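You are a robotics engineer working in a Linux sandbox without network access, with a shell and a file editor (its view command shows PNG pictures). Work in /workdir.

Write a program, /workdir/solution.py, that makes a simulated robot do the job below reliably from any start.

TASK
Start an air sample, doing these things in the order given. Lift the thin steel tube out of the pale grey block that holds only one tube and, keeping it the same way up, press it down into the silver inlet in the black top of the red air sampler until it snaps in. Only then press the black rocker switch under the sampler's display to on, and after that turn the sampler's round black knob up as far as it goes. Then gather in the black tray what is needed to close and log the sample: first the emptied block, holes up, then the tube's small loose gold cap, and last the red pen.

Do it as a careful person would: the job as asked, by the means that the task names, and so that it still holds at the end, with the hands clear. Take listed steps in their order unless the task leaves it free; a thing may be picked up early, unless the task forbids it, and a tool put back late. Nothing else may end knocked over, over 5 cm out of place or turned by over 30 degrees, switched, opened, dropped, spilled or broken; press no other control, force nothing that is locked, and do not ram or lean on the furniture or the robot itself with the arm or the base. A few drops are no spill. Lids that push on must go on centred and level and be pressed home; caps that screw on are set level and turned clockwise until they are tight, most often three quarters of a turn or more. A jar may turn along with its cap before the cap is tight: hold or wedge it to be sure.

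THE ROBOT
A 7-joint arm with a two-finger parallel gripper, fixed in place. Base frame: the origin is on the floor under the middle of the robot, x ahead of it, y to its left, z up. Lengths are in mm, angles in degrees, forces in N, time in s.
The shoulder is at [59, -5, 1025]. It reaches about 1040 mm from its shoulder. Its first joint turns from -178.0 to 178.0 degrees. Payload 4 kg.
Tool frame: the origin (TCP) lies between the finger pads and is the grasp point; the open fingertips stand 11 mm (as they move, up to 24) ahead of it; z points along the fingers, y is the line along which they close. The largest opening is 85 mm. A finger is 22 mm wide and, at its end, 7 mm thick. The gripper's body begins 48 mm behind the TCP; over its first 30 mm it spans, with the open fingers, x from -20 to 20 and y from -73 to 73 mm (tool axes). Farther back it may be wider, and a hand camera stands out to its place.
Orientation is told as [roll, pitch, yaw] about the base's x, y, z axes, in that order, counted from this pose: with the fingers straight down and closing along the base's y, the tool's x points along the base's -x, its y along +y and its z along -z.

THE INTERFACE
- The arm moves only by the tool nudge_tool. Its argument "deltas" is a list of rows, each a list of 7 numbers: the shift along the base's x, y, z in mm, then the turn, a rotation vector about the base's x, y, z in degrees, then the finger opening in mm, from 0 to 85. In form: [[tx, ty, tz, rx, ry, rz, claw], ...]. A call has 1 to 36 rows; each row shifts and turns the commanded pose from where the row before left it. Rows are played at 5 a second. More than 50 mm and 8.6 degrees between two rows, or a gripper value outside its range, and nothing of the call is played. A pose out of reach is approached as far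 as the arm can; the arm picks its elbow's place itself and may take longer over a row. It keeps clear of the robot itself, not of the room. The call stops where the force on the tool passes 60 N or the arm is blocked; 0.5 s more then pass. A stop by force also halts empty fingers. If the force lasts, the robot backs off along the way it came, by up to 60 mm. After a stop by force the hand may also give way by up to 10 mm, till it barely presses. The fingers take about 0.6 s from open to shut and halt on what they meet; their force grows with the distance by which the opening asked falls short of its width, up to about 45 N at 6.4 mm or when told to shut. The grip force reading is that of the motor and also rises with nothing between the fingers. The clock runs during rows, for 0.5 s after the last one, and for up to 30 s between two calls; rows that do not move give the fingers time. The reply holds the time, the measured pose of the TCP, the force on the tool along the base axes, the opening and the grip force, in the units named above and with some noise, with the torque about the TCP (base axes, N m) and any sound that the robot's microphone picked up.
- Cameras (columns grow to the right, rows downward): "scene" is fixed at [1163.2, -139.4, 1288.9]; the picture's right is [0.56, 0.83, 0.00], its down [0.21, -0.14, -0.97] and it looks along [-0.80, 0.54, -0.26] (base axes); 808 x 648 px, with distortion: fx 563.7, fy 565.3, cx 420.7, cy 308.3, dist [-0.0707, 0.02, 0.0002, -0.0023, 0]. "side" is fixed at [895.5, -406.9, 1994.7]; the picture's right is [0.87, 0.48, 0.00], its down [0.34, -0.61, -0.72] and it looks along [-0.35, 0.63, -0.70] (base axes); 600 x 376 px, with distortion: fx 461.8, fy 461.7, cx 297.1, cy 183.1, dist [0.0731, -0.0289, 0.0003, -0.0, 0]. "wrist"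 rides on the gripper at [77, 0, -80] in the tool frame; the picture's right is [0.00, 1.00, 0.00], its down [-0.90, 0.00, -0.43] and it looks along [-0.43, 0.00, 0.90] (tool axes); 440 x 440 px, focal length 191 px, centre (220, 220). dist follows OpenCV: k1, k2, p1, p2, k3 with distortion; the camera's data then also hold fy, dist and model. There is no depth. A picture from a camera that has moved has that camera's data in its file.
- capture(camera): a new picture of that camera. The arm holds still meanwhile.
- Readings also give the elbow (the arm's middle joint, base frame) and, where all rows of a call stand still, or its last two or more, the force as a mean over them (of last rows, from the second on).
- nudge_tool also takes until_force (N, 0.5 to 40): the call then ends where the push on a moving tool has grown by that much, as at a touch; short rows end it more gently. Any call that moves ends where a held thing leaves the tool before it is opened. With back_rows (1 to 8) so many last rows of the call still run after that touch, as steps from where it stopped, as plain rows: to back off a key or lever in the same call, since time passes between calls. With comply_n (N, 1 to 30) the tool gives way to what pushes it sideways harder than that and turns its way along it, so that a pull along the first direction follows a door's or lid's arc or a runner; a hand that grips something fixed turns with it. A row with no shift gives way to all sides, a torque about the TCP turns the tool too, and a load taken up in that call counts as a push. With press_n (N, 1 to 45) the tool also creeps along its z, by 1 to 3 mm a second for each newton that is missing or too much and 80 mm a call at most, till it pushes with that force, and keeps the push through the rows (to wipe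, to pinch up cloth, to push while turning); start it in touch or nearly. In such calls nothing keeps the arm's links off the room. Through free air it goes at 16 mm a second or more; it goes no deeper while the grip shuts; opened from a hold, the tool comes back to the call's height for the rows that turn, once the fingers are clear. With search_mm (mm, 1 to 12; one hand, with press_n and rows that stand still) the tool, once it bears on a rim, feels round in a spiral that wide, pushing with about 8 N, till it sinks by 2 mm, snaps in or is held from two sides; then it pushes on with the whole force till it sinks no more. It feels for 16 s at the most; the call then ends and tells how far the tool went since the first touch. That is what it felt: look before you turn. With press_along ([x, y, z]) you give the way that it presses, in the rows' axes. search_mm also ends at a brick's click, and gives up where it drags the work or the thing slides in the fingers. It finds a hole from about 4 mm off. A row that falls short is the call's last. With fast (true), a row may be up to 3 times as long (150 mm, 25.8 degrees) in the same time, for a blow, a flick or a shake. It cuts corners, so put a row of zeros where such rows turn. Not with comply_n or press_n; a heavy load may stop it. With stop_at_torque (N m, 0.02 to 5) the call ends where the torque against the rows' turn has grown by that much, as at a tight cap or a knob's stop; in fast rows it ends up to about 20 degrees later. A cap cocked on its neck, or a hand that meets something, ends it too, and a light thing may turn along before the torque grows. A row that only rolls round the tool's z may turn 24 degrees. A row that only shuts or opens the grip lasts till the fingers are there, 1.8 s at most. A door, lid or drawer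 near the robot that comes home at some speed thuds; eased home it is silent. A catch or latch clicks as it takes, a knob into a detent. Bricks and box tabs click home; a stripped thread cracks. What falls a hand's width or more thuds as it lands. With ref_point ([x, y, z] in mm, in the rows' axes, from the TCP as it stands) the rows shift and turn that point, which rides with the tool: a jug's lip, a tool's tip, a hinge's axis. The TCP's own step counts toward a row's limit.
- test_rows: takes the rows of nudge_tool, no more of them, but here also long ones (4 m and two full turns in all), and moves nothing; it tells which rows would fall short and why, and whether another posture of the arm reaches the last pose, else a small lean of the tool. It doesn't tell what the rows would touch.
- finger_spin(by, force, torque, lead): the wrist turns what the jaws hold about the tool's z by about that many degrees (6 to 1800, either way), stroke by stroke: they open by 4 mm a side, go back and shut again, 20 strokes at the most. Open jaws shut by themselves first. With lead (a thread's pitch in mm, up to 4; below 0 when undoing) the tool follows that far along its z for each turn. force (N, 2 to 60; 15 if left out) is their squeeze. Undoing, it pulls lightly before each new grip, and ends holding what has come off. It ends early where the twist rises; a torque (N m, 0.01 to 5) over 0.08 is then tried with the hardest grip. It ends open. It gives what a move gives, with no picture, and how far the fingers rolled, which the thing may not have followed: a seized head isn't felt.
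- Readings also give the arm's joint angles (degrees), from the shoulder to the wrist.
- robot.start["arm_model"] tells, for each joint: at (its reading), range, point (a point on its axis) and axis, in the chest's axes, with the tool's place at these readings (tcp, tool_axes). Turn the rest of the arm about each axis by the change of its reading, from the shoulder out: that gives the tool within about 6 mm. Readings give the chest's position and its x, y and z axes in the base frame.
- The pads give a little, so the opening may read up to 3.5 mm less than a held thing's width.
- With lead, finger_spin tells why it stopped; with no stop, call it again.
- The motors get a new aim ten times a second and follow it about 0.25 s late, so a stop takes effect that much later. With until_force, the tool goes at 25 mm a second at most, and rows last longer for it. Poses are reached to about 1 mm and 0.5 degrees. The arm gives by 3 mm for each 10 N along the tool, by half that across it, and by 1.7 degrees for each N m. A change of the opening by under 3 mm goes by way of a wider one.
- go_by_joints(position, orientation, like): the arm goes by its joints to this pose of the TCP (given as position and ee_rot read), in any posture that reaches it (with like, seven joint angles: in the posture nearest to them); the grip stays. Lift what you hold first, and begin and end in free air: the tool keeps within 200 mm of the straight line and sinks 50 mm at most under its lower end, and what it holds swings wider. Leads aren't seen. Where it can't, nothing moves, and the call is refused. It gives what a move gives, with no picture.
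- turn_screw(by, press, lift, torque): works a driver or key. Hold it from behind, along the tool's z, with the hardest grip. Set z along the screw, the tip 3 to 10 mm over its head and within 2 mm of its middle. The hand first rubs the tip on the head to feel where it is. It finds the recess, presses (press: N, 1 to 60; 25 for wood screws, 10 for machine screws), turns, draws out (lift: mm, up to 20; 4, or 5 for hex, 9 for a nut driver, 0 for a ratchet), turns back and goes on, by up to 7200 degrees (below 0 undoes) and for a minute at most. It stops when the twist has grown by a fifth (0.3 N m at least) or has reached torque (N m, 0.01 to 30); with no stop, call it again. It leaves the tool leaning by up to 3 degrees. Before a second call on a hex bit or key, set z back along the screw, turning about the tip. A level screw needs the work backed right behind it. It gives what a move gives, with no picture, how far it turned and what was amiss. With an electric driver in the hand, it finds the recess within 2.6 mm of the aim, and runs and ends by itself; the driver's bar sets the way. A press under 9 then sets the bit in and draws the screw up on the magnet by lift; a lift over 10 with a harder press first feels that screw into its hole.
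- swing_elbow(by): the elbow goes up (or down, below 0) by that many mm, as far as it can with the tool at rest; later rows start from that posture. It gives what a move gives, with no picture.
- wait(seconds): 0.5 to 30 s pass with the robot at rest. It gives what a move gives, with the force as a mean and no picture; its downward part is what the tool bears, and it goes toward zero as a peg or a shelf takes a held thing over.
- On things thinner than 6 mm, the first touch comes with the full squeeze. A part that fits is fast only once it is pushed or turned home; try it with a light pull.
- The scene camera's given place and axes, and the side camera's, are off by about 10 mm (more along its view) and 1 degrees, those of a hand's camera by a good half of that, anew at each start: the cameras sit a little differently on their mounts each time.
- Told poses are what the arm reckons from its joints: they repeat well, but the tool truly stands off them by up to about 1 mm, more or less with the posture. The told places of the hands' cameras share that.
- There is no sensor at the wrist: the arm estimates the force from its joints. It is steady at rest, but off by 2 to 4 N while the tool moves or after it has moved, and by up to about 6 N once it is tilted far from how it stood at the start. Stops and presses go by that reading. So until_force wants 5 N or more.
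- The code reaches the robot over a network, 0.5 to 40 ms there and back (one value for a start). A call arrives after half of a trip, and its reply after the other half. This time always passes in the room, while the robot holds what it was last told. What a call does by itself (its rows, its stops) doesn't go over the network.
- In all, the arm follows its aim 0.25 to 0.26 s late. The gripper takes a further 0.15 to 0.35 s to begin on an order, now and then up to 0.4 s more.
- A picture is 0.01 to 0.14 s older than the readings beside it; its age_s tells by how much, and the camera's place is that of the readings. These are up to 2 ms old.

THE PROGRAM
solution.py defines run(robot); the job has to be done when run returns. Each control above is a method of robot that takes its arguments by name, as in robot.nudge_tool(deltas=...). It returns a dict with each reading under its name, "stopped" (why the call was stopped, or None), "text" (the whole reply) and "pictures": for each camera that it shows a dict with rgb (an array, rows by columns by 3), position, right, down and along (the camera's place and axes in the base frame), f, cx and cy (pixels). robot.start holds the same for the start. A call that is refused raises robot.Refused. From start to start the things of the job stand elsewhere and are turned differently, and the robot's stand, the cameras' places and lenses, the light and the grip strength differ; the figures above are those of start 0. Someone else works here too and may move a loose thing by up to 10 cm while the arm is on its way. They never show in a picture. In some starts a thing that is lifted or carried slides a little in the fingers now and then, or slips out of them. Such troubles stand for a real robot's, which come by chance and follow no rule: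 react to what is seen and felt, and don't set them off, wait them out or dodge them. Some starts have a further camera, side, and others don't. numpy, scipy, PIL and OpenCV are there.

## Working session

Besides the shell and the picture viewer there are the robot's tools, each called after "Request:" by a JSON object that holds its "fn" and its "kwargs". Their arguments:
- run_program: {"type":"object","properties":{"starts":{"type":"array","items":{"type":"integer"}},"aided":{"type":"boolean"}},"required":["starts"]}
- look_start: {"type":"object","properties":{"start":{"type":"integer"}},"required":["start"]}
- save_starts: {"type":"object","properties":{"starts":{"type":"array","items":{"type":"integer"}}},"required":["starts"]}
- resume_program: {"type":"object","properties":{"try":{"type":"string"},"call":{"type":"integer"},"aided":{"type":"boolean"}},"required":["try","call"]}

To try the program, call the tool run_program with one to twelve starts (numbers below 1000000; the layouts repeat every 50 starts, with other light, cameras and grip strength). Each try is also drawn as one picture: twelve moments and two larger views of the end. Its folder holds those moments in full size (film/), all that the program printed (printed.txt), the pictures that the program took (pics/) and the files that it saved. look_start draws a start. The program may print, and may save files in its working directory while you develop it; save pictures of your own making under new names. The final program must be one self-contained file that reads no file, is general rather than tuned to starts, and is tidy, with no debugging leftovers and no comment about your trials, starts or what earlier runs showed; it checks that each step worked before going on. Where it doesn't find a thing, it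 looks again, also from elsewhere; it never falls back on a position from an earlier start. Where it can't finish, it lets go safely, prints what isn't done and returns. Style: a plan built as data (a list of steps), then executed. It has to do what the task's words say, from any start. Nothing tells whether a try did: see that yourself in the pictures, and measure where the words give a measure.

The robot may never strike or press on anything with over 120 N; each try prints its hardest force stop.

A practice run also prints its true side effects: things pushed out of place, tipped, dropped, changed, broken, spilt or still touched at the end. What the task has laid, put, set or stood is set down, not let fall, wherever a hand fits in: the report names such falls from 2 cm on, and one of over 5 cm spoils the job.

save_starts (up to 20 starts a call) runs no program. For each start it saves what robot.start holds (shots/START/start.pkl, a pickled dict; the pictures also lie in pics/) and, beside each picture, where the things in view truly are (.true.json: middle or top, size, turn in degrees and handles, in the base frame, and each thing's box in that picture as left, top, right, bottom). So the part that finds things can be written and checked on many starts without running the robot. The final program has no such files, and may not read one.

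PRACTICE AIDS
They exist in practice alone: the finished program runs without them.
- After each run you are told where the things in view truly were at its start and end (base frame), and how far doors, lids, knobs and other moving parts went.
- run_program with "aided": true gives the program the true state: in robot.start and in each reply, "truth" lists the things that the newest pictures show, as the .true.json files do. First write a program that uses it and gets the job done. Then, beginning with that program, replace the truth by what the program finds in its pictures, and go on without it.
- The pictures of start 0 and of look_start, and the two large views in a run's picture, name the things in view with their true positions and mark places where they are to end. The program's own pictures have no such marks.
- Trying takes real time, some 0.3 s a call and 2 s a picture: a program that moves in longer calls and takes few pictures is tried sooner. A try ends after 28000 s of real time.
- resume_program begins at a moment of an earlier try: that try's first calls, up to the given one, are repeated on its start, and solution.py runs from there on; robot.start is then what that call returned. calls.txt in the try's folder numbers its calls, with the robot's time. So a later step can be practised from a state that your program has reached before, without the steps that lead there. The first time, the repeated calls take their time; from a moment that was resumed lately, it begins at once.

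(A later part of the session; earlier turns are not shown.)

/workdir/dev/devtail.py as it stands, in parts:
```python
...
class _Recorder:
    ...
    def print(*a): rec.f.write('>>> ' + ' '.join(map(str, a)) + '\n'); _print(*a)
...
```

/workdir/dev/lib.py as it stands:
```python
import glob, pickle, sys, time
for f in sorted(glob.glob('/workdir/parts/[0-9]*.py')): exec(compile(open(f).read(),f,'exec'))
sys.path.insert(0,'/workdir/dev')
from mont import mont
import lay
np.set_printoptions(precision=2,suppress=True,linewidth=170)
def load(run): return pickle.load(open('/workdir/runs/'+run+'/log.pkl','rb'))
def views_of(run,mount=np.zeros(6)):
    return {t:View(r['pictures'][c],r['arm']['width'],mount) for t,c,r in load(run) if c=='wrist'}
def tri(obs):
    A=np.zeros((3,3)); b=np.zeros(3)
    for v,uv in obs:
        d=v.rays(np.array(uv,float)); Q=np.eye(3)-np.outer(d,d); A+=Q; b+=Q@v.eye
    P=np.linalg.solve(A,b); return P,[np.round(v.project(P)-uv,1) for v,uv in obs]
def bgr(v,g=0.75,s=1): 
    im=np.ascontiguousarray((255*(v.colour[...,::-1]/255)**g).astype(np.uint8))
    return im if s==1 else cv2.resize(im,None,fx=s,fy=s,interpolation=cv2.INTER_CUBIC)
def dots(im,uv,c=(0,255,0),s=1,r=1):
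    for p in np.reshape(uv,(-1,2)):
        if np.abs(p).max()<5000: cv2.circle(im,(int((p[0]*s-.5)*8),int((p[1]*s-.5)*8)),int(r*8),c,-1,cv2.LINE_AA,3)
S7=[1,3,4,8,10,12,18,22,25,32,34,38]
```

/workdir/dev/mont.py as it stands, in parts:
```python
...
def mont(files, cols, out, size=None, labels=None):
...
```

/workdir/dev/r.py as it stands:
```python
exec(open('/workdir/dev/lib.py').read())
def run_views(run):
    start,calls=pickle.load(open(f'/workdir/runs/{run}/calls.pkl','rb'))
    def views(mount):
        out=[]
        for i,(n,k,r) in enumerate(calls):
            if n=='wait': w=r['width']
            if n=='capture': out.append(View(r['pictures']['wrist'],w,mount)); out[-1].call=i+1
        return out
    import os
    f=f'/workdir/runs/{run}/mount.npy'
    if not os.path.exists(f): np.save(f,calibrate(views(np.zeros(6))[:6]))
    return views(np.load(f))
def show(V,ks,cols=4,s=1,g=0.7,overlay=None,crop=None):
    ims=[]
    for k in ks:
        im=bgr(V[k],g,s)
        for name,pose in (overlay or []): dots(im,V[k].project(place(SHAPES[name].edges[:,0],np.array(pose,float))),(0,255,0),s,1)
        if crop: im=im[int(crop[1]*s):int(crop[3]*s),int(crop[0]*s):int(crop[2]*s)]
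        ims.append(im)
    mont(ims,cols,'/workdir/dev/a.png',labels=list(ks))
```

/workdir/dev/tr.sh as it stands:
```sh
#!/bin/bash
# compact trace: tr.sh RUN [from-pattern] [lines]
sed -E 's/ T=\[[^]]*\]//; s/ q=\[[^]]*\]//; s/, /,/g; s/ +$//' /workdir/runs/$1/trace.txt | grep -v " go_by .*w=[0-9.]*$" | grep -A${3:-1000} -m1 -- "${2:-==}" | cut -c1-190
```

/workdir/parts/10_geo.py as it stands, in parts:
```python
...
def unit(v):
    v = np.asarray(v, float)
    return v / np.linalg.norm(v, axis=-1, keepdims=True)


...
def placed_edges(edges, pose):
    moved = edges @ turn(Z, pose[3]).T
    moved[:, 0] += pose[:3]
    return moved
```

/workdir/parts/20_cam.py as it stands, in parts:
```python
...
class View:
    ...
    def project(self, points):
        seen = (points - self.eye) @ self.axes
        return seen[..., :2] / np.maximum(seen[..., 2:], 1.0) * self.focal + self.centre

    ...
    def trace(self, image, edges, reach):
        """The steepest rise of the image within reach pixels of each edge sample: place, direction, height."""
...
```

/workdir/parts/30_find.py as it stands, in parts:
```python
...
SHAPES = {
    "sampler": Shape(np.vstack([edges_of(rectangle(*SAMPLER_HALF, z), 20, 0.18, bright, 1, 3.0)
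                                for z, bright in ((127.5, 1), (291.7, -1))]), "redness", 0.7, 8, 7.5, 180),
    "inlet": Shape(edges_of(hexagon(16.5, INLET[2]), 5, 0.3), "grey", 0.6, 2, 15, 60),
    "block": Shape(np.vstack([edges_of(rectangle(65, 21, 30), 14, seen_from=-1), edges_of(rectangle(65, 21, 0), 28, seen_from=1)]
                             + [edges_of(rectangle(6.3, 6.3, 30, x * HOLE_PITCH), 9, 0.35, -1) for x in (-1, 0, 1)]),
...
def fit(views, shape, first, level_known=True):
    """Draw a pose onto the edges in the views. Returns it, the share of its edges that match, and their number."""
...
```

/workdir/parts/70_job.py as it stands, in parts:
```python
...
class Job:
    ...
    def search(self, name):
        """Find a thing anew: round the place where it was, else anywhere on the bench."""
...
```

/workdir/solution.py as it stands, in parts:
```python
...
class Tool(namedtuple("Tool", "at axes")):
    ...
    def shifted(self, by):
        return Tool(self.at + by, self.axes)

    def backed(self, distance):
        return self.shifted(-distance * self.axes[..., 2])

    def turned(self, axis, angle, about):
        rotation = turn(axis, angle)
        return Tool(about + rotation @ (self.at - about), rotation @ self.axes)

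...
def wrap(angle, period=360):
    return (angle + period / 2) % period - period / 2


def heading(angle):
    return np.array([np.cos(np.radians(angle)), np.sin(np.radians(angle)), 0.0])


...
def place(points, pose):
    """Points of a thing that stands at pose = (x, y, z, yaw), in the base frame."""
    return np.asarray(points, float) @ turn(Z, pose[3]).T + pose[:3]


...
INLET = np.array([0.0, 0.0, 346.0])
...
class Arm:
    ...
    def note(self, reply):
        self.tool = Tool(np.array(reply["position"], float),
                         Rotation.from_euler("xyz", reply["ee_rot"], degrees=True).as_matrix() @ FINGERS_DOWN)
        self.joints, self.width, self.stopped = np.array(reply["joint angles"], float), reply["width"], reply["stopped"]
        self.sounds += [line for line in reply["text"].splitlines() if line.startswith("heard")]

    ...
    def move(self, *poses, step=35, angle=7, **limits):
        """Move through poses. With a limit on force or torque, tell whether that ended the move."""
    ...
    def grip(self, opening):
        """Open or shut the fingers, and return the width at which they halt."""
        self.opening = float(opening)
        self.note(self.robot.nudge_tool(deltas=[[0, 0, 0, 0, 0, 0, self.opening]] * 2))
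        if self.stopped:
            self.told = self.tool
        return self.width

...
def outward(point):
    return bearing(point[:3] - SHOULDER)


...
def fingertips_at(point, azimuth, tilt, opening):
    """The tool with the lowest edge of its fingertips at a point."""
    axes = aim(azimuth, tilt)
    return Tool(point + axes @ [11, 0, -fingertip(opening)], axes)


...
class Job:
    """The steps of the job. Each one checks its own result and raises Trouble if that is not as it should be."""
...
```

View /workdir/dev/a.png

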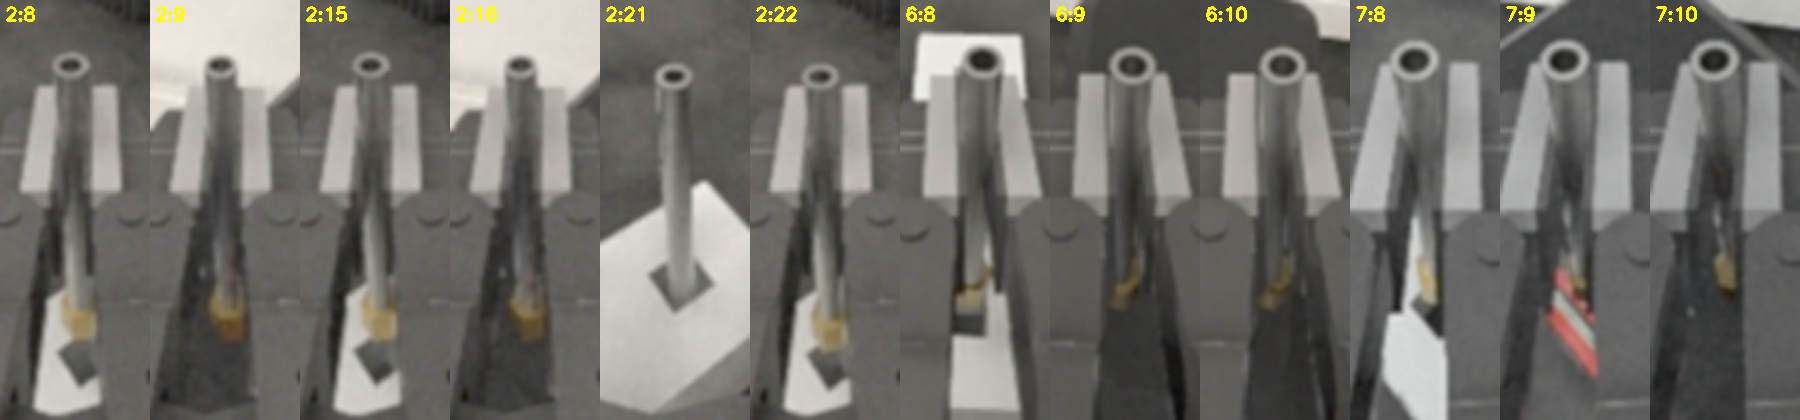

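```bash
cd /workdir && for s in 1 3 4 10 25; do echo "#### $s"; dev/tr.sh 011_start$s "== press the tube" | grep -E "^(--|>>>|   samp|==)|stopped|heard" | grep -v "pointer\|tray (" | cut -c1-110 | sed -n '1,/put the block/p' | grep -v "^>>> Not" | uniq | head -24; done
```

```text
#### 1
== press the tube into the inlet
-- tube_way (80,0,0,0)
57 nudge 29 t=87.9 p=[515.0,654.8,1262.4] F=[1.2,-0.3,-1.1] w=6.1 ['heard: snap'] stopped in row 29: the force
   sampler=[518.6,659.2,851.4,199.1] tray=[544.5,246.0,852.0,135.3] block=[175.3,686.9,852.0,21.1] cap=[297.2,
== bring the sampler's controls within reach
-- leg_way (np.float64(16.900000000000002),77,55,-8)
-- leg_way (np.float64(9.1),77,60,0)
-- leg_way (np.float64(9.1),77,55,-8)
>>> bring the sampler's controls within reach: the sampler's controls are out of reach
-- leg_way (np.float64(9.1),77,60,-8)
>>> bring the sampler's controls within reach: no way is open to the arm
   sampler=[539.9,678.0,852.0,208.6] tray=[544.5,246.0,852.0,135.3] block=[175.3,686.9,852.0,21.1] cap=[297.2,
#### 3
== press the tube into the inlet
-- tube_way (70,20,0,0)
67 nudge 29 t=120.2 p=[409.9,590.9,1265.9] F=[-0.3,0.2,-0.9] w=6.1 ['heard: snap'] stopped in row 27: the forc
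   sampler=[413.4,596.9,851.1,155.2] tray=[459.2,226.5,852.0,139.7] block=[27.1,695.2,852.0,118.2] cap=[225.7,
== bring the sampler's controls within reach
-- leg_way (np.int64(74),77,50,0)
-- leg_way (np.int64(26),77,55,-8)
   sampler=[464.3,619.4,852.0,216.8] tray=[459.2,226.5,852.0,139.7] block=[27.1,695.2,852.0,118.2] cap=[225.7,
== press the switch to on
-- rocker_way (-150,70,10)
141 nudge 11 t=264.8 p=[434.9,716.6,1048.1] F=[0.2,0.0,-0.5] w=0.0 ['heard: click']
   sampler=[466.5,618.6,852.1,217.2] tray=[459.2,226.5,852.0,139.7] block=[27.1,695.2,852.0,118.2] cap=[225.7,
== turn the knob up
-- knob_way (-132,72,64,80)
   sampler=[464.2,619.2,852.6,216.7] tray=[459.2,226.5,852.0,139.7] block=[27.1,695.2,852.0,118.2] cap=[225.7,
== turn the sampler back as it stood
-- leg_way (np.float64(-65.62328616801875),77,55,0)
-- leg_way (np.float64(-17.471870063121514),77,55,0)
   sampler=[424.8,645.7,852.0,156.6] tray=[459.2,226.5,852.0,139.7] block=[27.1,695.2,852.0,118.2] cap=[225.7,
== put the block in the tray
#### 4
== press the tube into the inlet
-- tube_way (70,20,0,0)
53 nudge 29 t=89.1 p=[459.1,490.1,1265.6] F=[-0.5,-0.5,2.2] w=6.0 ['heard: snap'] stopped in row 25: the force
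   sampler=[463.4,495.0,850.7,156.1] tray=[566.4,125.2,852.0,39.5] block=[218.0,597.3,852.0,299.6] cap=[261.4,
== bring the sampler's controls within reach
-- leg_way (np.int64(50),77,50,0)
-- leg_way (np.int64(26),77,55,0)
   sampler=[502.3,499.8,852.0,200.7] tray=[566.4,125.2,852.0,39.5] block=[218.0,597.3,852.0,299.6] cap=[261.4,
== press the switch to on
-- rocker_way (-165,70,80)
>>> press the switch to on: the sampler is not where it was
-- rocker_way (-165,70,80)
>>> press the switch to on: the sampler is not where it was
-- rocker_way (-165,70,80)
>>> press the switch to on: the sampler is not where it was
-- rocker_way (-165,70,80)
>>> press the switch to on: the sampler is not where it was
-- rocker_way (-165,70,80)
>>> press the switch to on: the sampler is not where it was
   sampler=[502.6,499.5,852.0,200.5] tray=[566.4,125.2,852.0,39.5] block=[218.0,597.3,852.0,299.6] cap=[261.4,
#### 10
== press the tube into the inlet
-- tube_way (70,20,0,0)
65 nudge 29 t=103.2 p=[347.1,624.8,1263.6] F=[-2.6,2.5,0.4] w=6.0 ['heard: snap'] stopped in row 28: the force
   sampler=[350.4,630.3,851.8,109.6] tray=[474.7,200.6,852.0,35.5] block=[69.9,768.8,852.0,15.2] cap=[227.4,47
== bring the sampler's controls within reach
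-- leg_way (np.float64(-32.5),197,65,0)
   sampler=[329.5,625.1,852.0,87.2] tray=[474.7,200.6,852.0,35.5] block=[69.9,768.8,852.0,15.2] cap=[227.4,479
== press the switch to on
-- rocker_way (-45,75,80)
126 nudge 11 t=215.2 p=[420.9,556.4,1052.5] F=[-1.1,0.9,-3.3] w=0.0 ['heard: click']
   sampler=[329.1,624.4,852.8,87.4] tray=[474.7,200.6,852.0,35.5] block=[69.9,768.8,852.0,15.2] cap=[227.4,479
== turn the knob up
-- knob_way (-12,65,38,0)
>>> turn the knob up: the way is no longer open
>>> turn the knob up: no way is open to the arm
   sampler=[329.7,623.6,852.5,89.1] tray=[474.7,200.6,852.0,35.5] block=[69.9,768.8,852.0,15.2] cap=[227.4,479
#### 25
== press the tube into the inlet
-- tube_way (70,40,0,0)
51 nudge 29 t=81.4 p=[667.3,150.9,1267.2] F=[-1.3,0.5,2.9] w=6.1  stopped in row 22: the force on the tool cha
54 nudge 21 t=85.9 p=[669.7,152.2,1267.4] F=[-0.3,-1.6,3.4] w=6.1  stopped in row 13: the force on the tool ch
57 nudge 21 t=90.6 p=[663.0,150.3,1267.7] F=[-3.1,-2.3,3.2] w=6.1 ['heard: snap'] stopped in row 14: the force
   sampler=[672.4,152.8,849.0,92.9] tray=[425.6,-225.4,852.0,121.5] block=[433.1,441.7,852.0,18.4] cap=[450.4,
== bring the sampler's controls within reach
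-- leg_way (np.float64(-48.1),77,55,0)
-- leg_way (np.int64(-38),197,65,8)
   sampler=[669.3,188.5,852.0,34.2] tray=[425.6,-225.4,852.0,121.5] block=[433.1,441.7,852.0,18.4] cap=[450.4,
== press the switch to on
-- rocker_way (-45,55,80)
175 nudge 2 t=297.0 p=[674.9,70.3,1047.9] F=[0.6,-1.0,1.6] w=0.0 ['heard: click']
   sampler=[669.2,187.6,853.1,34.0] tray=[425.6,-225.4,852.0,121.5] block=[433.1,441.7,852.0,18.4] cap=[450.4,
== turn the knob up
-- knob_way (0,65,64,80)
   sampler=[666.2,186.6,851.5,35.4] tray=[425.6,-225.4,852.0,121.5] block=[433.1,441.7,852.0,18.4] cap=[450.4,
== turn the sampler back as it stood
-- leg_way (np.float64(62.673710244707536),77,50,8)
   sampler=[661.5,153.3,852.0,91.4] tray=[425.6,-225.4,852.0,121.5] block=[433.1,441.7,852.0,18.4] cap=[450.4,
== put the block in the tray
```

```bash
cd /workdir && python3 - <<'E'
exec(open('dev/r.py').read())
import re
ims=[];L=[]
for s in (4,13,26,10):
    run=f'011_start{s}'; V=run_views(run); t=open(f'runs/{run}/trace.txt').read()
    part=t[t.index('== press the switch'):]
    k=int(re.search(r'picture (\d+)',part).group(1))
    S=np.array(eval(re.findall(r'sampler=(\[[^]]*\])',t[:t.index('== press the switch')])[-1]))
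    print(s,k,S,fit([V[k]],SHAPES['face'],S,False),re.search(r'rocker_way.*',part).group(0))
    im=bgr(V[k],.7); e=placed_edges(SHAPES['face'].edges,S); vis=np.sum(unit(V[k].eye-e[:,0])*e[:,3],1)>0.02
    dots(im,V[k].project(e[vis,0])); ims.append(im); L.append(s)
mont(ims,4,'dev/a.png',labels=L)
E
```

```text
4 16 [502.3 499.8 852.  200.7] (array([501.69, 500.09, 852.66, 201.22]), np.float64(1.0), np.int64(15)) rocker_way (-165, 70, 80)
13 11 [457.9 555.1 851.2 205.4] (array([457.98, 554.55, 851.55, 205.68]), np.float64(1.0), np.int64(14)) rocker_way (-150, 70, 80)
26 12 [405.6 567.  852.4 227.7] (array([405.2 , 567.59, 852.24, 228.17]), np.float64(1.0), np.int64(15)) rocker_way (-150, 55, 80)
10 13 [329.5 625.1 852.   87.2] (array([329.13, 624.55, 852.76,  87.49]), np.float64(1.0), np.int64(49)) rocker_way (-45, 75, 80)
```

View /workdir/dev/a.png

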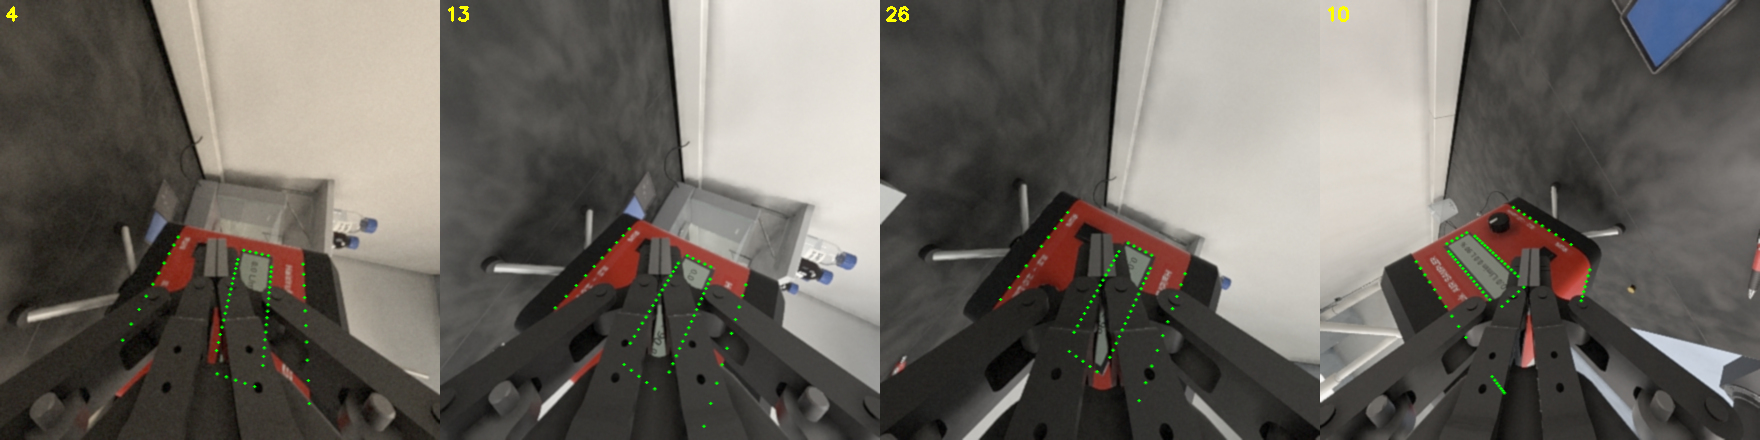

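```bash
cd /workdir && for s in 1 3 25; do echo "#### $s"; grep -A5 -- "-- leg_way" runs/011_start$s/trace.txt | sed -E 's/ q=\[[^]]*\]//; s/, /,/g; s/ t=[0-9.]*//' | grep -v "^--$" | grep -v go_by | cut -c1-110 | head -22; done; python3 - <<'E'
import cv2,numpy as np,glob
f=sorted(glob.glob('/workdir/runs/011_start1/film/*')); print([x.split('/')[-1] for x in f]); print(cv2.imread(f[0]).shape)
E
```

```text
#### 1
-- leg_way (np.float64(16.900000000000002),77,55,-8)
69 nudge 21 p=[525.0,570.4,887.2] F=[2.1,0.4,-1.0] T=[0.17,0.27,0.38] w=44.8  
70 nudge 2 p=[527.4,569.7,888.3] F=[4.2,0.0,-2.6] T=[0.52,-0.42,0.9] w=14.1  
71 nudge 13 p=[549.2,578.5,887.9] F=[-9.1,-4.2,2.5] T=[0.15,0.49,0.0] w=12.0  
72 nudge 2 p=[549.1,578.6,887.8] F=[-0.6,0.6,-0.4] T=[0.12,-0.1,0.16] w=45.6  
73 nudge 9 p=[578.1,497.6,945.5] F=[2.1,1.4,-0.9] T=[0.02,0.29,0.41] w=45.6  
-- leg_way (np.float64(9.1),77,60,0)
106 nudge 21 p=[543.9,577.4,885.6] F=[2.3,-1.0,-1.3] T=[0.24,0.27,0.23] w=45.6  
107 nudge 2 p=[546.9,577.2,885.5] F=[6.0,2.2,-1.4] T=[0.23,-0.02,0.53] w=12.3  
108 nudge 7 p=[556.5,582.6,885.3] F=[-3.8,-0.3,-0.3] T=[-0.17,0.36,-0.08] w=12.3  
109 nudge 2 p=[556.6,582.8,885.1] F=[2.2,1.2,0.2] T=[-0.14,0.03,0.52] w=44.8  
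110 nudge 9 p=[590.0,499.0,936.7] F=[1.0,1.3,-0.2] T=[0.14,0.01,0.27] w=44.8  
-- leg_way (np.float64(9.1),77,55,-8)
132 nudge 20 p=[548.2,582.4,885.8] F=[0.8,-1.0,-1.0] T=[0.27,0.09,0.18] w=44.8  
133 nudge 2 p=[551.3,582.0,886.9] F=[3.8,1.6,-1.0] T=[0.19,-0.48,0.63] w=14.8  
134 nudge 7 p=[557.5,584.6,887.0] F=[-9.6,-10.2,1.8] T=[0.29,0.1,0.85] w=12.0  
135 nudge 2 p=[557.6,584.6,887.1] F=[2.3,0.6,-0.9] T=[0.07,0.12,0.4] w=45.6  
136 nudge 9 p=[586.0,507.5,943.5] F=[1.1,2.0,-0.3] T=[0.05,0.17,0.35] w=45.6  
-- leg_way (np.float64(9.1),77,55,-8)
156 nudge 21 p=[550.8,584.2,887.2] F=[0.5,-0.7,-1.5] T=[0.21,-0.02,0.12] w=45.6  
157 nudge 2 p=[553.4,583.4,888.4] F=[4.1,1.2,-0.9] T=[0.34,-0.28,0.79] w=14.1  
158 nudge 7 p=[560.8,587.1,888.3] F=[-8.0,-9.9,2.9] T=[0.51,0.51,1.24] w=12.0  
#### 3
-- leg_way (np.int64(74),77,50,0)
79 nudge 20 p=[358.9,527.3,888.6] F=[0.3,0.2,-1.6] T=[0.11,-0.24,-0.18] w=44.7  
80 nudge 2 p=[362.1,525.0,888.2] F=[4.4,-0.1,-1.0] T=[-0.28,-0.56,0.16] w=12.4  
81 nudge 36 p=[444.7,511.6,888.4] F=[-8.0,-1.0,0.2] T=[-0.02,0.27,-0.47] w=16.8  
82 nudge 13 p=[479.0,526.2,888.4] F=[-7.5,-3.4,0.9] T=[-0.3,0.32,-0.26] w=18.5  
83 nudge 2 p=[479.2,526.2,888.3] F=[-0.5,-0.2,-0.6] T=[0.11,-0.25,-0.15] w=45.1  
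-- leg_way (np.int64(26),77,55,-8)
110 nudge 21 p=[469.1,521.3,887.5] F=[0.5,-0.6,-0.2] T=[0.17,-0.15,-0.12] w=45.1  
111 nudge 2 p=[471.8,520.6,888.1] F=[2.8,2.7,-0.6] T=[0.11,-0.56,0.04] w=15.1  
112 nudge 19 p=[506.4,540.7,888.2] F=[-9.0,-3.5,3.2] T=[0.05,0.2,-0.53] w=12.8  
113 nudge 2 p=[506.3,540.6,888.0] F=[-0.7,0.1,-0.8] T=[0.18,-0.21,-0.16] w=45.1  
114 nudge 9 p=[554.0,469.7,946.2] F=[0.1,0.4,-1.2] T=[0.14,-0.12,-0.07] w=45.1  
-- leg_way (np.float64(-65.62328616801875),77,55,0)
182 nudge 20 p=[500.4,537.8,885.9] F=[-1.1,-1.0,-2.2] T=[0.39,-0.22,-0.24] w=45.1  
183 nudge 2 p=[503.5,538.7,886.6] F=[4.1,1.9,-1.4] T=[0.35,-0.25,0.24] w=12.4  
184 nudge 36 p=[409.0,541.7,888.6] F=[6.4,-3.0,1.1] T=[-0.01,-0.62,0.23] w=16.8  
185 nudge 7 p=[393.7,552.7,890.8] F=[6.2,-8.2,4.3] T=[0.06,-1.04,0.19] w=15.5  
186 nudge 2 p=[393.7,552.4,891.0] F=[1.4,-1.2,-2.3] T=[0.3,-0.3,0.05] w=45.6  
-- leg_way (np.float64(-17.471870063121514),77,55,0)
207 nudge 21 p=[394.5,557.3,887.7] F=[-1.0,0.3,-1.5] T=[0.11,-0.34,-0.26] w=45.6  
208 nudge 2 p=[399.1,554.3,887.7] F=[3.9,-1.7,-2.2] T=[-0.09,-0.55,-0.05] w=12.4  
209 nudge 13 p=[373.7,571.9,888.2] F=[7.0,-4.0,-1.5] T=[0.2,-0.76,0.3] w=14.1  
#### 25
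-- leg_way (np.float64(-48.1),77,55,0)
67 nudge 21 p=[583.6,167.6,887.2] F=[-2.5,-2.1,2.4] T=[0.39,0.14,0.46] w=44.8  
68 nudge 2 p=[582.5,164.5,887.4] F=[-2.8,-6.2,3.6] T=[-0.09,0.5,0.68] w=12.3  
69 nudge 36 p=[628.4,234.7,887.9] F=[-7.2,-7.7,5.8] T=[0.46,0.48,0.89] w=15.6  
70 nudge 1 p=[630.2,235.8,887.9] F=[-8.5,-10.1,2.9] T=[0.32,0.16,1.15] w=16.0  
71 nudge 2 p=[630.1,235.9,887.7] F=[-2.6,-1.5,3.2] T=[0.63,0.01,0.39] w=45.2  
-- leg_way (np.int64(-38),197,65,8)
102 nudge 20 p=[660.5,80.3,883.8] F=[-0.7,-3.0,2.3] T=[-0.13,-0.06,-0.07] w=45.2  
103 nudge 2 p=[663.5,79.5,886.8] F=[4.5,-1.6,3.5] T=[0.08,-0.11,-0.35] w=12.3  
104 nudge 31 p=[607.1,114.3,887.9] F=[9.4,-10.0,4.7] T=[0.05,-0.26,0.77] w=13.7  
105 nudge 2 p=[606.9,114.5,888.0] F=[0.8,-2.1,1.6] T=[0.07,0.18,0.41] w=44.8  
106 nudge 9 p=[535.5,60.4,926.7] F=[0.3,-0.5,0.5] T=[0.07,0.1,0.07] w=44.8  
-- leg_way (np.float64(62.673710244707536),77,50,8)
219 nudge 20 p=[631.2,266.4,887.9] F=[-4.5,0.0,3.1] T=[0.46,-0.15,0.32] w=44.8  
220 nudge 2 p=[630.8,266.2,888.3] F=[-5.4,-1.5,3.1] T=[0.83,-0.32,0.0] w=13.7  
221 nudge 36 p=[572.1,200.7,888.9] F=[2.8,3.0,2.9] T=[0.9,0.14,-0.3] w=17.3  
222 nudge 7 p=[568.5,182.4,888.9] F=[5.7,3.1,2.4] T=[1.07,0.59,0.02] w=18.1  
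223 nudge 2 p=[568.5,182.4,888.9] F=[-0.9,-3.4,1.9] T=[0.35,0.05,0.46] w=45.2  
['00_0s.png', '01_22s.png', '02_48s.png', '03_70s.png', '04_94s.png', '05_119s.png', '06_144s.png', '07_180s.png', '08_227s.png', '09_284s.png', '10_336s.png', '11_399s.png']
(400, 640, 3)
```

View /workdir/runs/011_start1/film.png

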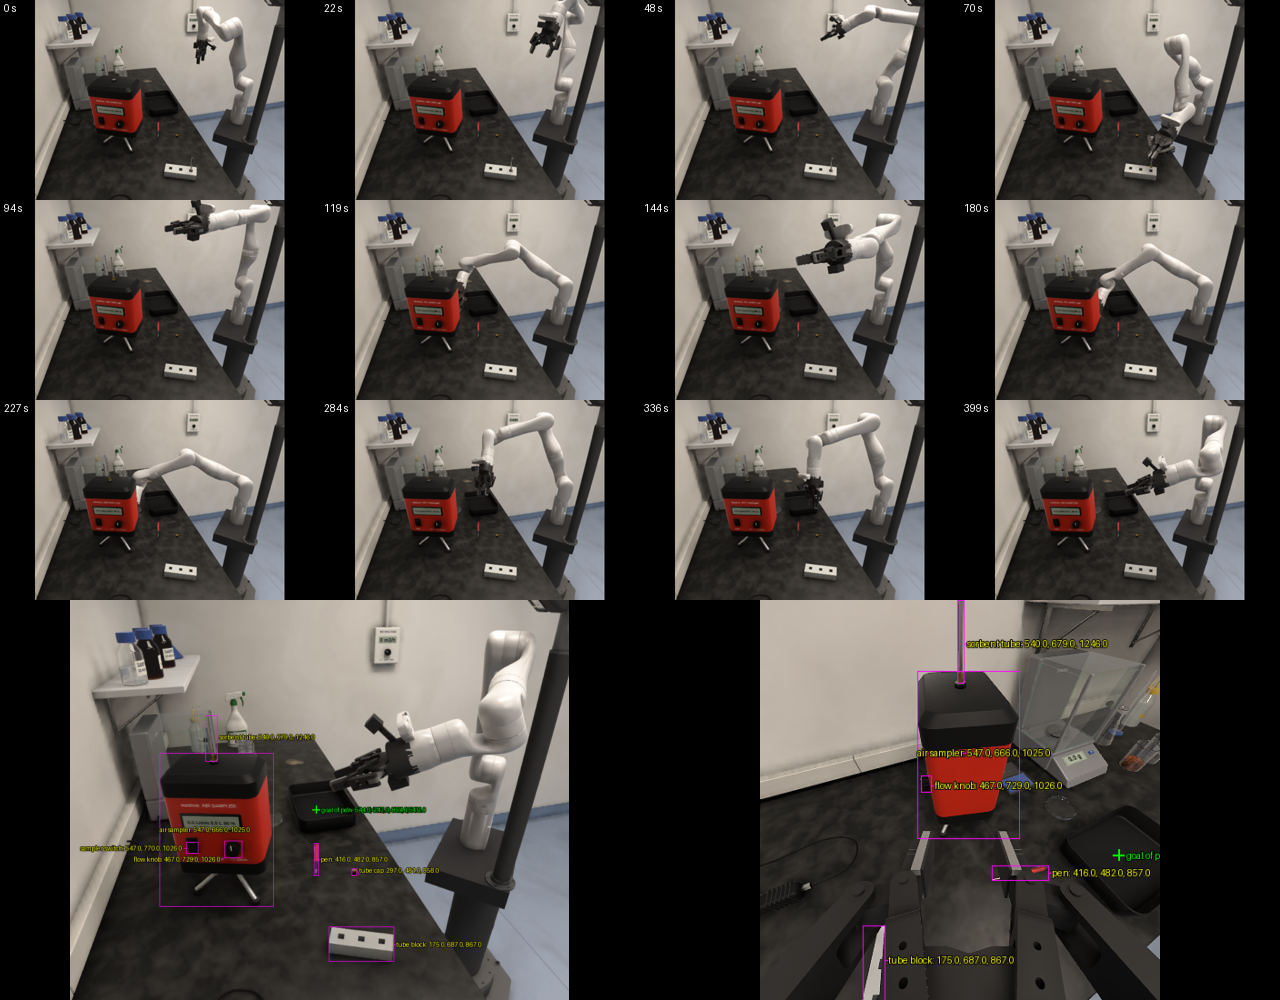

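```bash
cd /workdir && ls dev; for r in 003_start0 004_start0 005_start0 006_start25 008_start25 009_start0; do echo "## $r"; grep -n -i "nut\|hex\|inlet" runs/$r/solution.py | head -8 | cut -c1-150; done; tail -45 runs/006_start25/solution.py | cut -c1-200; cut -c1-200 runs/006_start25/printed.txt | tail -40
```

```text
a.png
b.png
ba.py
base.py
c.png
crop.py
devtail.py
e1.py
e2.py
e3.py
e4.py
e5.py
e6.py
ed.py
f2.png
f3.png
kin.py
lay.py
lib.py
m0.npy
m1.npy
m7.pkl
mock.py
mont.py
multi.py
r.py
reach.py
s0.pkl
showlog.py
summ.py
t.py
t10.py
t11.py
t12.py
t13.py
t14.py
t15.py
t16.py
t17.py
t18.py
t19.py
t2.py
t20.py
t21.py
t3.py
t4.py
t5.py
t6.py
t7.py
t8.py
t9.py
tr.sh
vis0.py
## 003_start0
## 004_start0
## 005_start0
89:    inlet = S + n * 15.5; inlet[2] = 1198
101:    R = aim(azim(inlet), 70); g = inlet + Z * 64 - R[:, 2] * 6; d = unit(R[:, 2] * [1, 1, 0])
105:    print(inlet)
## 006_start25
## 008_start25
## 009_start0
    c4 = (D * D - L1 * L1 - L2 * L2) / (2 * L1 * L2)
    if abs(c4) > 1: return None
    q4 = np.degrees(np.arccos(c4))
    a = (L1 * L1 - L2 * L2 + D * D) / (2 * D); h = np.sqrt(L1 * L1 - a * a)
    up = unit(Z - u * u[2]); E = SH + a * u + h * (rv(u, swivel) @ up)
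    e = (E - SH) / L1; f = (W - E) / L2
    out = []
    for s2 in (1, -1):
        q1 = np.degrees(np.arctan2(s2 * e[1], s2 * e[0])); q2 = s2 * np.degrees(np.arccos(e[2]))
        A = rz(q1) @ Ry(q2); g = A.T @ f
        q3 = -np.degrees(np.arctan2(g[1], g[0]))
        A = A @ rz(-q3) @ Ry(q4)
        M = A.T @ R @ np.diag([-1., -1, 1])
        q6 = flip * np.degrees(np.arccos(np.clip(M[2, 2], -1, 1)))
        q5 = -np.degrees(np.arctan2(flip * M[1, 2], flip * M[0, 2]))
        q7 = -np.degrees(np.arctan2(flip * M[2, 1], -flip * M[2, 0]))
        out.append(wrap([q1, q2, q3, q4, q5, q6, q7]))
    return min(out, key=lambda q: abs(q[2]))
def aim(az, tilt, cam=1):
    d = np.array([np.cos(np.radians(az)), np.sin(np.radians(az)), 0]); t = np.radians(tilt)
    return frame(d * np.sin(t) - Z * np.cos(t), cam * (d * np.cos(t) + Z * np.sin(t)))
def azim(p): return np.degrees(np.arctan2(p[1] - SH[1], p[0] - SH[0]))
def polar(az, r, z): return np.array([SH[0] + r * np.cos(np.radians(az)), r * np.sin(np.radians(az)), z])
def run(robot):
    a = Arm(robot); T = truth(robot.start)
    S = np.array(T['air sampler']['centre'])
    n = -unit(T['flow knob']['axis']); ex = np.cross(Z, n)
    C = S + n * 15.3; C[2] = 852
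    p, R = polar(0, 350, 1230), aim(0, 30)
    a.joints(p, R, ik(p, R)); a.snap('h')
    az = np.degrees(np.arctan2(n[1], n[0]))
    foot = C - n * 90
    for k, (da, tilt, dist) in enumerate(((0, 40, 110), (-40, 45, 90), (40, 45, 90), (0, 55, 70))):
        R = aim(az + da, tilt)
        a.move(foot + Z * 15 - R[:, 2] * dist, R); a.move(a.p, a.R); a.show('look'); print(a.q); a.snap('l%d' % k)
    a.snap('s', 'scene')
    R = aim(az, 0)
    a.move(C - n * 200 + Z * 120, aim(az, 30))
    for w in (0, 85):
        a.move(C - n * 220 + ex * 120 + Z * 45, R, grip=w); a.hand(w, 3)
        a.take(robot.nudge_tool(deltas=[[0, 0, -2, 0, 0, 0, w]] * 22, until_force=6)); a.show('touch')
        a.take(robot.wait(seconds=1)); a.show('wait')
        a.move(a.p + Z * 30); a.show('up')
    print(robot.test_rows(deltas=[[100, 0, 0, 0, 0, 0, 85], [900, 0, 0, 0, 0, 0, 85]]))
    print(robot.test_rows(deltas=[[0, 0, 100, 0, 0, 0, 85]]))
look 12.6 p [510.4, 143.4, 951.3] F [0.2, -2.0, 0.9] T [0.34, 0.13, 0.31] w 85.1 0.1 
     ['mean force: [-0.05, -2.29, 1.02]']
[  10.1   14.   -21.3  128.5   87.2   21.9 -106. ]
look 14.9 p [530.7, 184.9, 930.2] F [-2.1, -2.0, 1.7] T [0.49, 0.08, 0.39] w 85.1 0.1 
     ['mean force: [-1.83, -2.64, 1.81]']
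[  33.2   33.7  -19.8  105.6   67.4   63.8 -131. ]
look 18.4 p [535.6, 102.1, 930.6] F [0.6, 0.0, 0.5] T [0.07, 0.14, 0.05] w 85.1 0.1 
     ['mean force: [0.54, 0.24, 0.73]']
[ -51.7   36.5  -61.5  125.6  173.7   -1.4 -125.5]
look 20.9 p [524.2, 143.4, 906.8] F [-0.6, -5.1, 2.5] T [0.54, 0.34, 0.55] w 85.1 0.0 
     ['mean force: [-0.48, -4.92, 2.37]']
[  -4.7   40.1  -50.8  141.5  131.    67.8 -147. ]
touch 28.9 p [445.9, 259.2, 876.2] F [-0.7, -2.2, 2.9] T [0.34, -0.13, 0.14] w 0.0 21.2 stopped in row 13: the force on the tool changed by as much as was asked; the commanded pose now lies on the row
     ["stopped in row 13: the force on the tool changed by as much as was asked; the commanded pose now lies on the row's line, as far along as the tool got"]
wait 30.4 p [446.0, 259.3, 876.2] F [0.2, -1.9, 2.5] T [0.31, 0.02, 0.16] w 0.0 21.5 
     ['mean force: [0.0, -2.01, 2.47]']
up 31.1 p [445.4, 259.0, 906.7] F [-0.8, 0.5, 1.4] T [-0.01, -0.17, -0.09] w 0.0 22.2 
touch 37.7 p [446.0, 259.6, 863.5] F [0.2, -1.0, 4.6] T [0.12, -0.06, -0.02] w 85.1 0.5 stopped in row 19: the force on the tool changed by as much as was asked; the commanded pose now lies on the row
     ["stopped in row 19: the force on the tool changed by as much as was asked; the commanded pose now lies on the row's line, as far along as the tool got"]
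wait 39.2 p [446.0, 259.8, 863.5] F [0.1, -0.7, 4.0] T [0.1, -0.06, -0.01] w 85.1 0.2 
     ['mean force: [0.09, -0.73, 4.22]']
up 40.1 p [446.5, 259.8, 893.7] F [-0.3, -1.5, 0.0] T [0.21, -0.08, -0.07] w 85.1 0.1 
{'stopped': None, 'text': 'would fall short: row 2 (row 2: joint 4 at its end (1 is at the shoulder); short by 721.0 mm and 0.0 degrees; no clear posture reaches the last pose from here)', 'would fall
{'stopped': None, 'text': 'every row is in reach', 'every row is in reach': '', 'truth': [{'name': 'air sampler', 'centre': [656.0, 150.0, 1025.0], 'size': [198.0, 169.0, 346.0], 'yaw': 93.0, 'tilt': 
```

```bash
cd /workdir && sed -n '/^def run/,$p' runs/008_start25/solution.py | cut -c1-220; grep -v "^     " runs/008_start25/printed.txt | cut -c1-130 | tail -40; python3 - <<'E'
exec(open('dev/r.py').read())
ims=[]
for run,k in (('011_start6',9),('011_start6',11),('011_start7',11),('011_start7',4),('011_start25',11)):
    V=run_views(run); import re; t=open(f'runs/{run}/trace.txt').read()
    S=np.array(eval(re.findall(r'sampler=(\[[^]]*\])',t)[1]))
    u,v=V[k].project(place(INLET,S)).astype(int); ims.append(cv2.resize(bgr(V[k],.6)[v-30:v+30,u-30:u+30],(340,340),interpolation=cv2.INTER_CUBIC))
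mont(ims,5,'dev/a.png')
E
```

```text
def run(robot):
    a = Arm(robot); T = truth(robot.start)
    S = np.array(T['air sampler']['centre'])
    n = -unit(T['flow knob']['axis']); ex = np.cross(Z, n)
    C = S + n * 15.3; C[2] = 852
    p, R = polar(0, 350, 1230), aim(0, 30)
    a.move(polar(azim(a.p), 310, 1140))
    a.joints(p, R, ik(p, R)); a.snap('h')
    az = np.degrees(np.arctan2(n[1], n[0])) - 13
    d = np.array([np.cos(np.radians(az)), np.sin(np.radians(az)), 0])
    G = C - d * 74 + Z * 26
    R = aim(az, 55)
    a.move(G - R[:, 2] * 90, R, grip=45); a.hand(45); a.snap('pre'); print(a.q)
    a.move(G, R, step=8, until_force=8); a.show('in'); a.snap('in')
    a.hand(0, 2); a.show('grip'); a.snap('grip')
    p0, R0_ = a.p.copy(), a.R.copy()
    for k in range(1, 7):
        Q = rz(-4 * k); p = C + Q @ (p0 - C) - n * 5 * k
        a.move(p, Q @ R0_, step=2.5, astep=1); a.show('drag'); a.snap('d%d' % k)
        print(truth(a.log[-1][2]).get('air sampler'))
    a.hand(45, 2); a.show('open')
    a.move(a.p - a.R[:, 2] * 90); a.snap('out'); print(truth(a.log[-1][2]).get('air sampler'))
[  11.6   37.1  -47.2  129.5  106.5   70.9 -145.5]
in 19.2 p [599.4, 163.6, 877.5] F [-0.9, -1.5, 2.2] T [0.37, 0.28, 0.18] w 45.2 0.2 
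grip 20.7 p [599.0, 163.1, 877.6] F [-2.0, -4.6, 2.0] T [0.01, 0.05, 0.68] w 12.0 26.8 
drag 22.1 p [598.2, 164.6, 877.5] F [6.9, -7.2, 0.2] T [0.04, 0.33, 0.77] w 13.1 26.5 
{'name': 'air sampler', 'centre': [655.0, 151.0, 1025.0], 'size': [198.0, 169.0, 346.0], 'yaw': 92.0, 'tilt': 0, 'foot_top_z': [85
drag 23.6 p [589.7, 177.2, 877.5] F [4.4, -3.5, 3.0] T [0.21, 0.89, 0.86] w 12.3 26.9 
{'name': 'air sampler', 'centre': [646.0, 157.0, 1025.0], 'size': [198.0, 169.0, 346.0], 'yaw': 86.0, 'tilt': 0, 'foot_top_z': [85
drag 25.1 p [589.4, 177.4, 877.5] F [8.4, -2.0, 4.0] T [0.16, 0.46, 0.83] w 13.7 26.5 
{'name': 'air sampler', 'centre': [646.0, 157.0, 1025.0], 'size': [198.0, 169.0, 346.0], 'yaw': 86.0, 'tilt': 0, 'foot_top_z': [85
drag 26.6 p [588.0, 178.1, 877.6] F [13.8, -3.4, 1.9] T [-0.17, 0.56, 0.62] w 15.2 26.8 
{'name': 'air sampler', 'centre': [644.0, 157.0, 1025.0], 'size': [198.0, 169.0, 346.0], 'yaw': 85.0, 'tilt': 0, 'foot_top_z': [85
drag 28.0 p [581.8, 183.9, 877.4] F [9.8, -8.0, 1.0] T [0.08, 0.44, 0.84] w 15.2 26.8 
{'name': 'air sampler', 'centre': [638.0, 160.0, 1025.0], 'size': [198.0, 169.0, 346.0], 'yaw': 82.0, 'tilt': 0, 'foot_top_z': [85
drag 29.5 p [580.0, 188.3, 877.4] F [9.0, -9.8, 0.9] T [0.02, 0.67, 0.79] w 16.0 27.3 
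{'name': 'air sampler', 'centre': [635.0, 162.0, 1025.0], 'size': [198.0, 169.0, 346.0], 'yaw': 80.0, 'tilt': 0, 'foot_top_z': [85
open 31.4 p [579.8, 188.7, 877.3] F [0.5, -1.3, 1.5] T [0.44, 0.15, 0.13] w 44.8 0.1 
{'name': 'air sampler', 'centre': [635.0, 162.0, 1025.0], 'size': [198.0, 169.0, 346.0], 'yaw': 80.0, 'tilt': 0, 'foot_top_z': [85
```

View /workdir/dev/a.png

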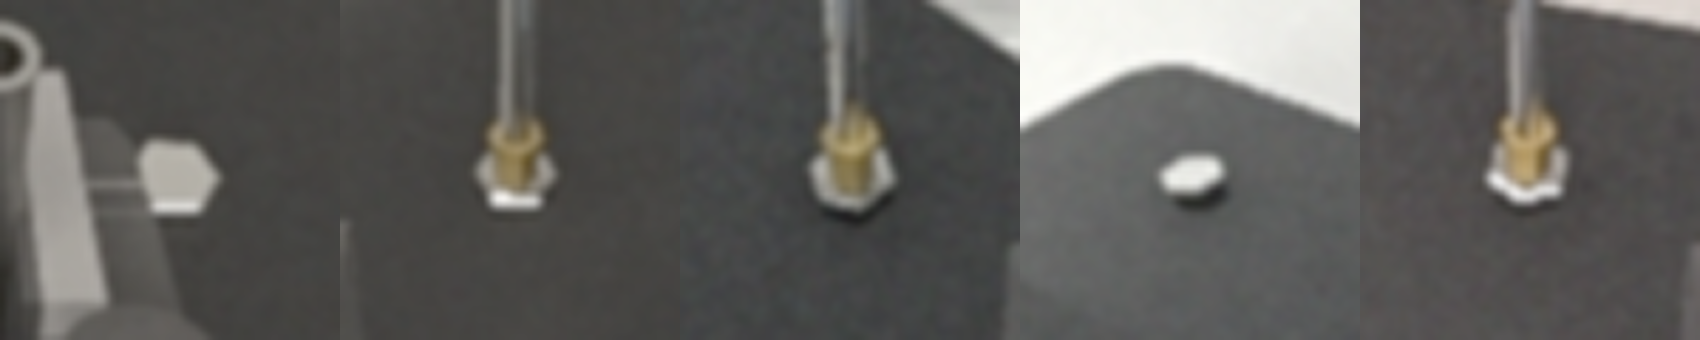

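```bash
cd /workdir && sed -n '55,64p' runs/011_start1/calls.txt | cut -c1-140; grep -n "^5[5-9]\|^6[0-3]" runs/011_start1/trace.txt | cut -c1-150; cat build.sh; cat > dev/x1.py <<'E'

import pickle
def run(robot):
    s0 = pickle.load(open('/workdir/runs/011_start1/calls.pkl', 'rb'))[0] if 0 else None
    print(sorted(robot.start))
    job = Job(robot); arm = job.arm
    S = np.array([518.6, 659.2, 851.4, 199.1]); job.things['sampler'] = S; job.room.absent = ['tube']
    job.mount = np.array(MOUNT)
    def show(t):
        r = robot.wait(seconds=0.5); arm.note(r)
        print(t, r['position'], r['ee_rot'], 'F', r['ft_force'], 'T', r['torque'], 'w', r['width'], arm.sounds)
    def truth():
        r = robot.capture(camera='scene')
        print('    ', [(t['centre'], t['yaw'], t['tilt']) for t in r['truth'] if t['name'] == 'air sampler'])
    top = place(INLET, S) - Z * 6
    az = S[3] - 150 + 0
    az = outward(S) + wrap(S[3] - outward(S), 60)
    print(az, outward(S))
    grasp = fingertips_at(top + Z * 0.5 + heading(az) * 3, az, 55, 16.5)
    arm.grip(36)
    arm.move(grasp.shifted(Z * 40).backed(30)); arm.move(grasp.shifted(Z * 10), step=8)
    print(arm.move(grasp.shifted(-Z * 6), step=1.5, until_force=6)); show('touch'); print(grasp.at)
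    arm.move(arm.tool.shifted(Z * 0.7)); robot.capture(camera='wrist')
    arm.grip(0); show('grip'); truth(); robot.capture(camera='wrist')
    g = arm.told
    for a in (10, 20):
        arm.move(g.turned(Z, a, top), step=3, angle=2); show('turn%d' % a); truth()
    g = arm.told
    for h in (2, 4, 6):
        arm.move(g.shifted(Z * h), step=1); show('lift%d' % h); truth()
    robot.capture(camera='wrist')
    g = arm.told
    for a in (-15, -30, -45):
        arm.move(g.turned(Z, a, top), step=3, angle=2); show('turn%d' % a); truth()
    arm.move(arm.told.shifted(-Z * 6), step=1); show('down'); arm.grip(36); show('open'); arm.move(arm.told.shifted(Z * 10).backed(80)); truth()
E
python3 - <<'E'
exec(open('/workdir/dev/r.py').read())
run_views('011_start1'); m=np.load('/workdir/runs/011_start1/mount.npy')
s=''.join(open(f).read() for f in sorted(glob.glob('/workdir/parts/[0-9]*.py')))+open('/workdir/dev/x1.py').read()+f'\nMOUNT={m.tolist()}\n'
open('/workdir/solution.py','w').write(s)
E
```

```text
55 80.6 s nudge_tool
56 81.3 s nudge_tool
57 87.9 s nudge_tool
58 89.2 s nudge_tool
59 91.1 s nudge_tool
60 92.1 s wait
61 92.1 s capture
62 94.0 s go_by_joints
63 95.9 s go_by_joints
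64 98.0 s go_by_joints
45:55 nudge 4 t=80.6 p=[516.2, 655.0, 1292.2] F=[-0.1, 0.6, -1.9] T=[0.17, -0.13, 0.16] w=6.1 q=[55, 26, -1, 75, -25, -1, 26]  
46:56 nudge 1 t=81.3 p=[515.4, 655.0, 1292.1] F=[0.6, 1.8, -1.5] T=[0.08, -0.01, 0.16] w=6.1 q=[54, 26, -1, 75, -25, -1, 26]  
47:57 nudge 29 t=87.9 p=[515.0, 654.8, 1262.4] F=[1.2, -0.3, -1.1] T=[0.13, 0.02, 0.22] w=6.1 q=[49, 27, -9, 79, -26, -7, 29] ['heard: snap'] stopped 
48:58 nudge 2 t=89.2 p=[514.9, 654.8, 1262.5] F=[1.8, -0.1, -1.9] T=[0.12, 0.08, 0.33] w=40.1 q=[50, 27, -8, 78, -26, -6, 29]  
49:59 nudge 7 t=91.1 p=[459.1, 572.4, 1286.8] F=[2.3, 2.9, -4.2] T=[0.35, -0.06, 0.31] w=40.1 q=[43, 14, -15, 94, -24, -8, 26]  
50:61 picture 11
53:62 go_by 0 t=94.0 p=[277.6, 577.4, 1406.8] F=[1.2, 1.0, -1.7] T=[0.2, 0.07, 0.29] w=40.1 q=[49, 0, -20, 94, -22, -1, 27]  
54:63 go_by 0 t=95.9 p=[433.3, 519.3, 1497.8] F=[1.1, 3.0, -0.5] T=[0.02, 0.2, 0.23] w=40.1 q=[45, 4, -9, 91, 7, -20, 3]  
#!/bin/bash
cd /workdir; cat parts/[0-9]*.py > solution.py
[ "$1" = final ] || cat dev/devtail.py >> solution.py
python -m pyflakes solution.py 2>/dev/null; python -c "import ast;ast.parse(open('solution.py').read())"; wc -l solution.py
```

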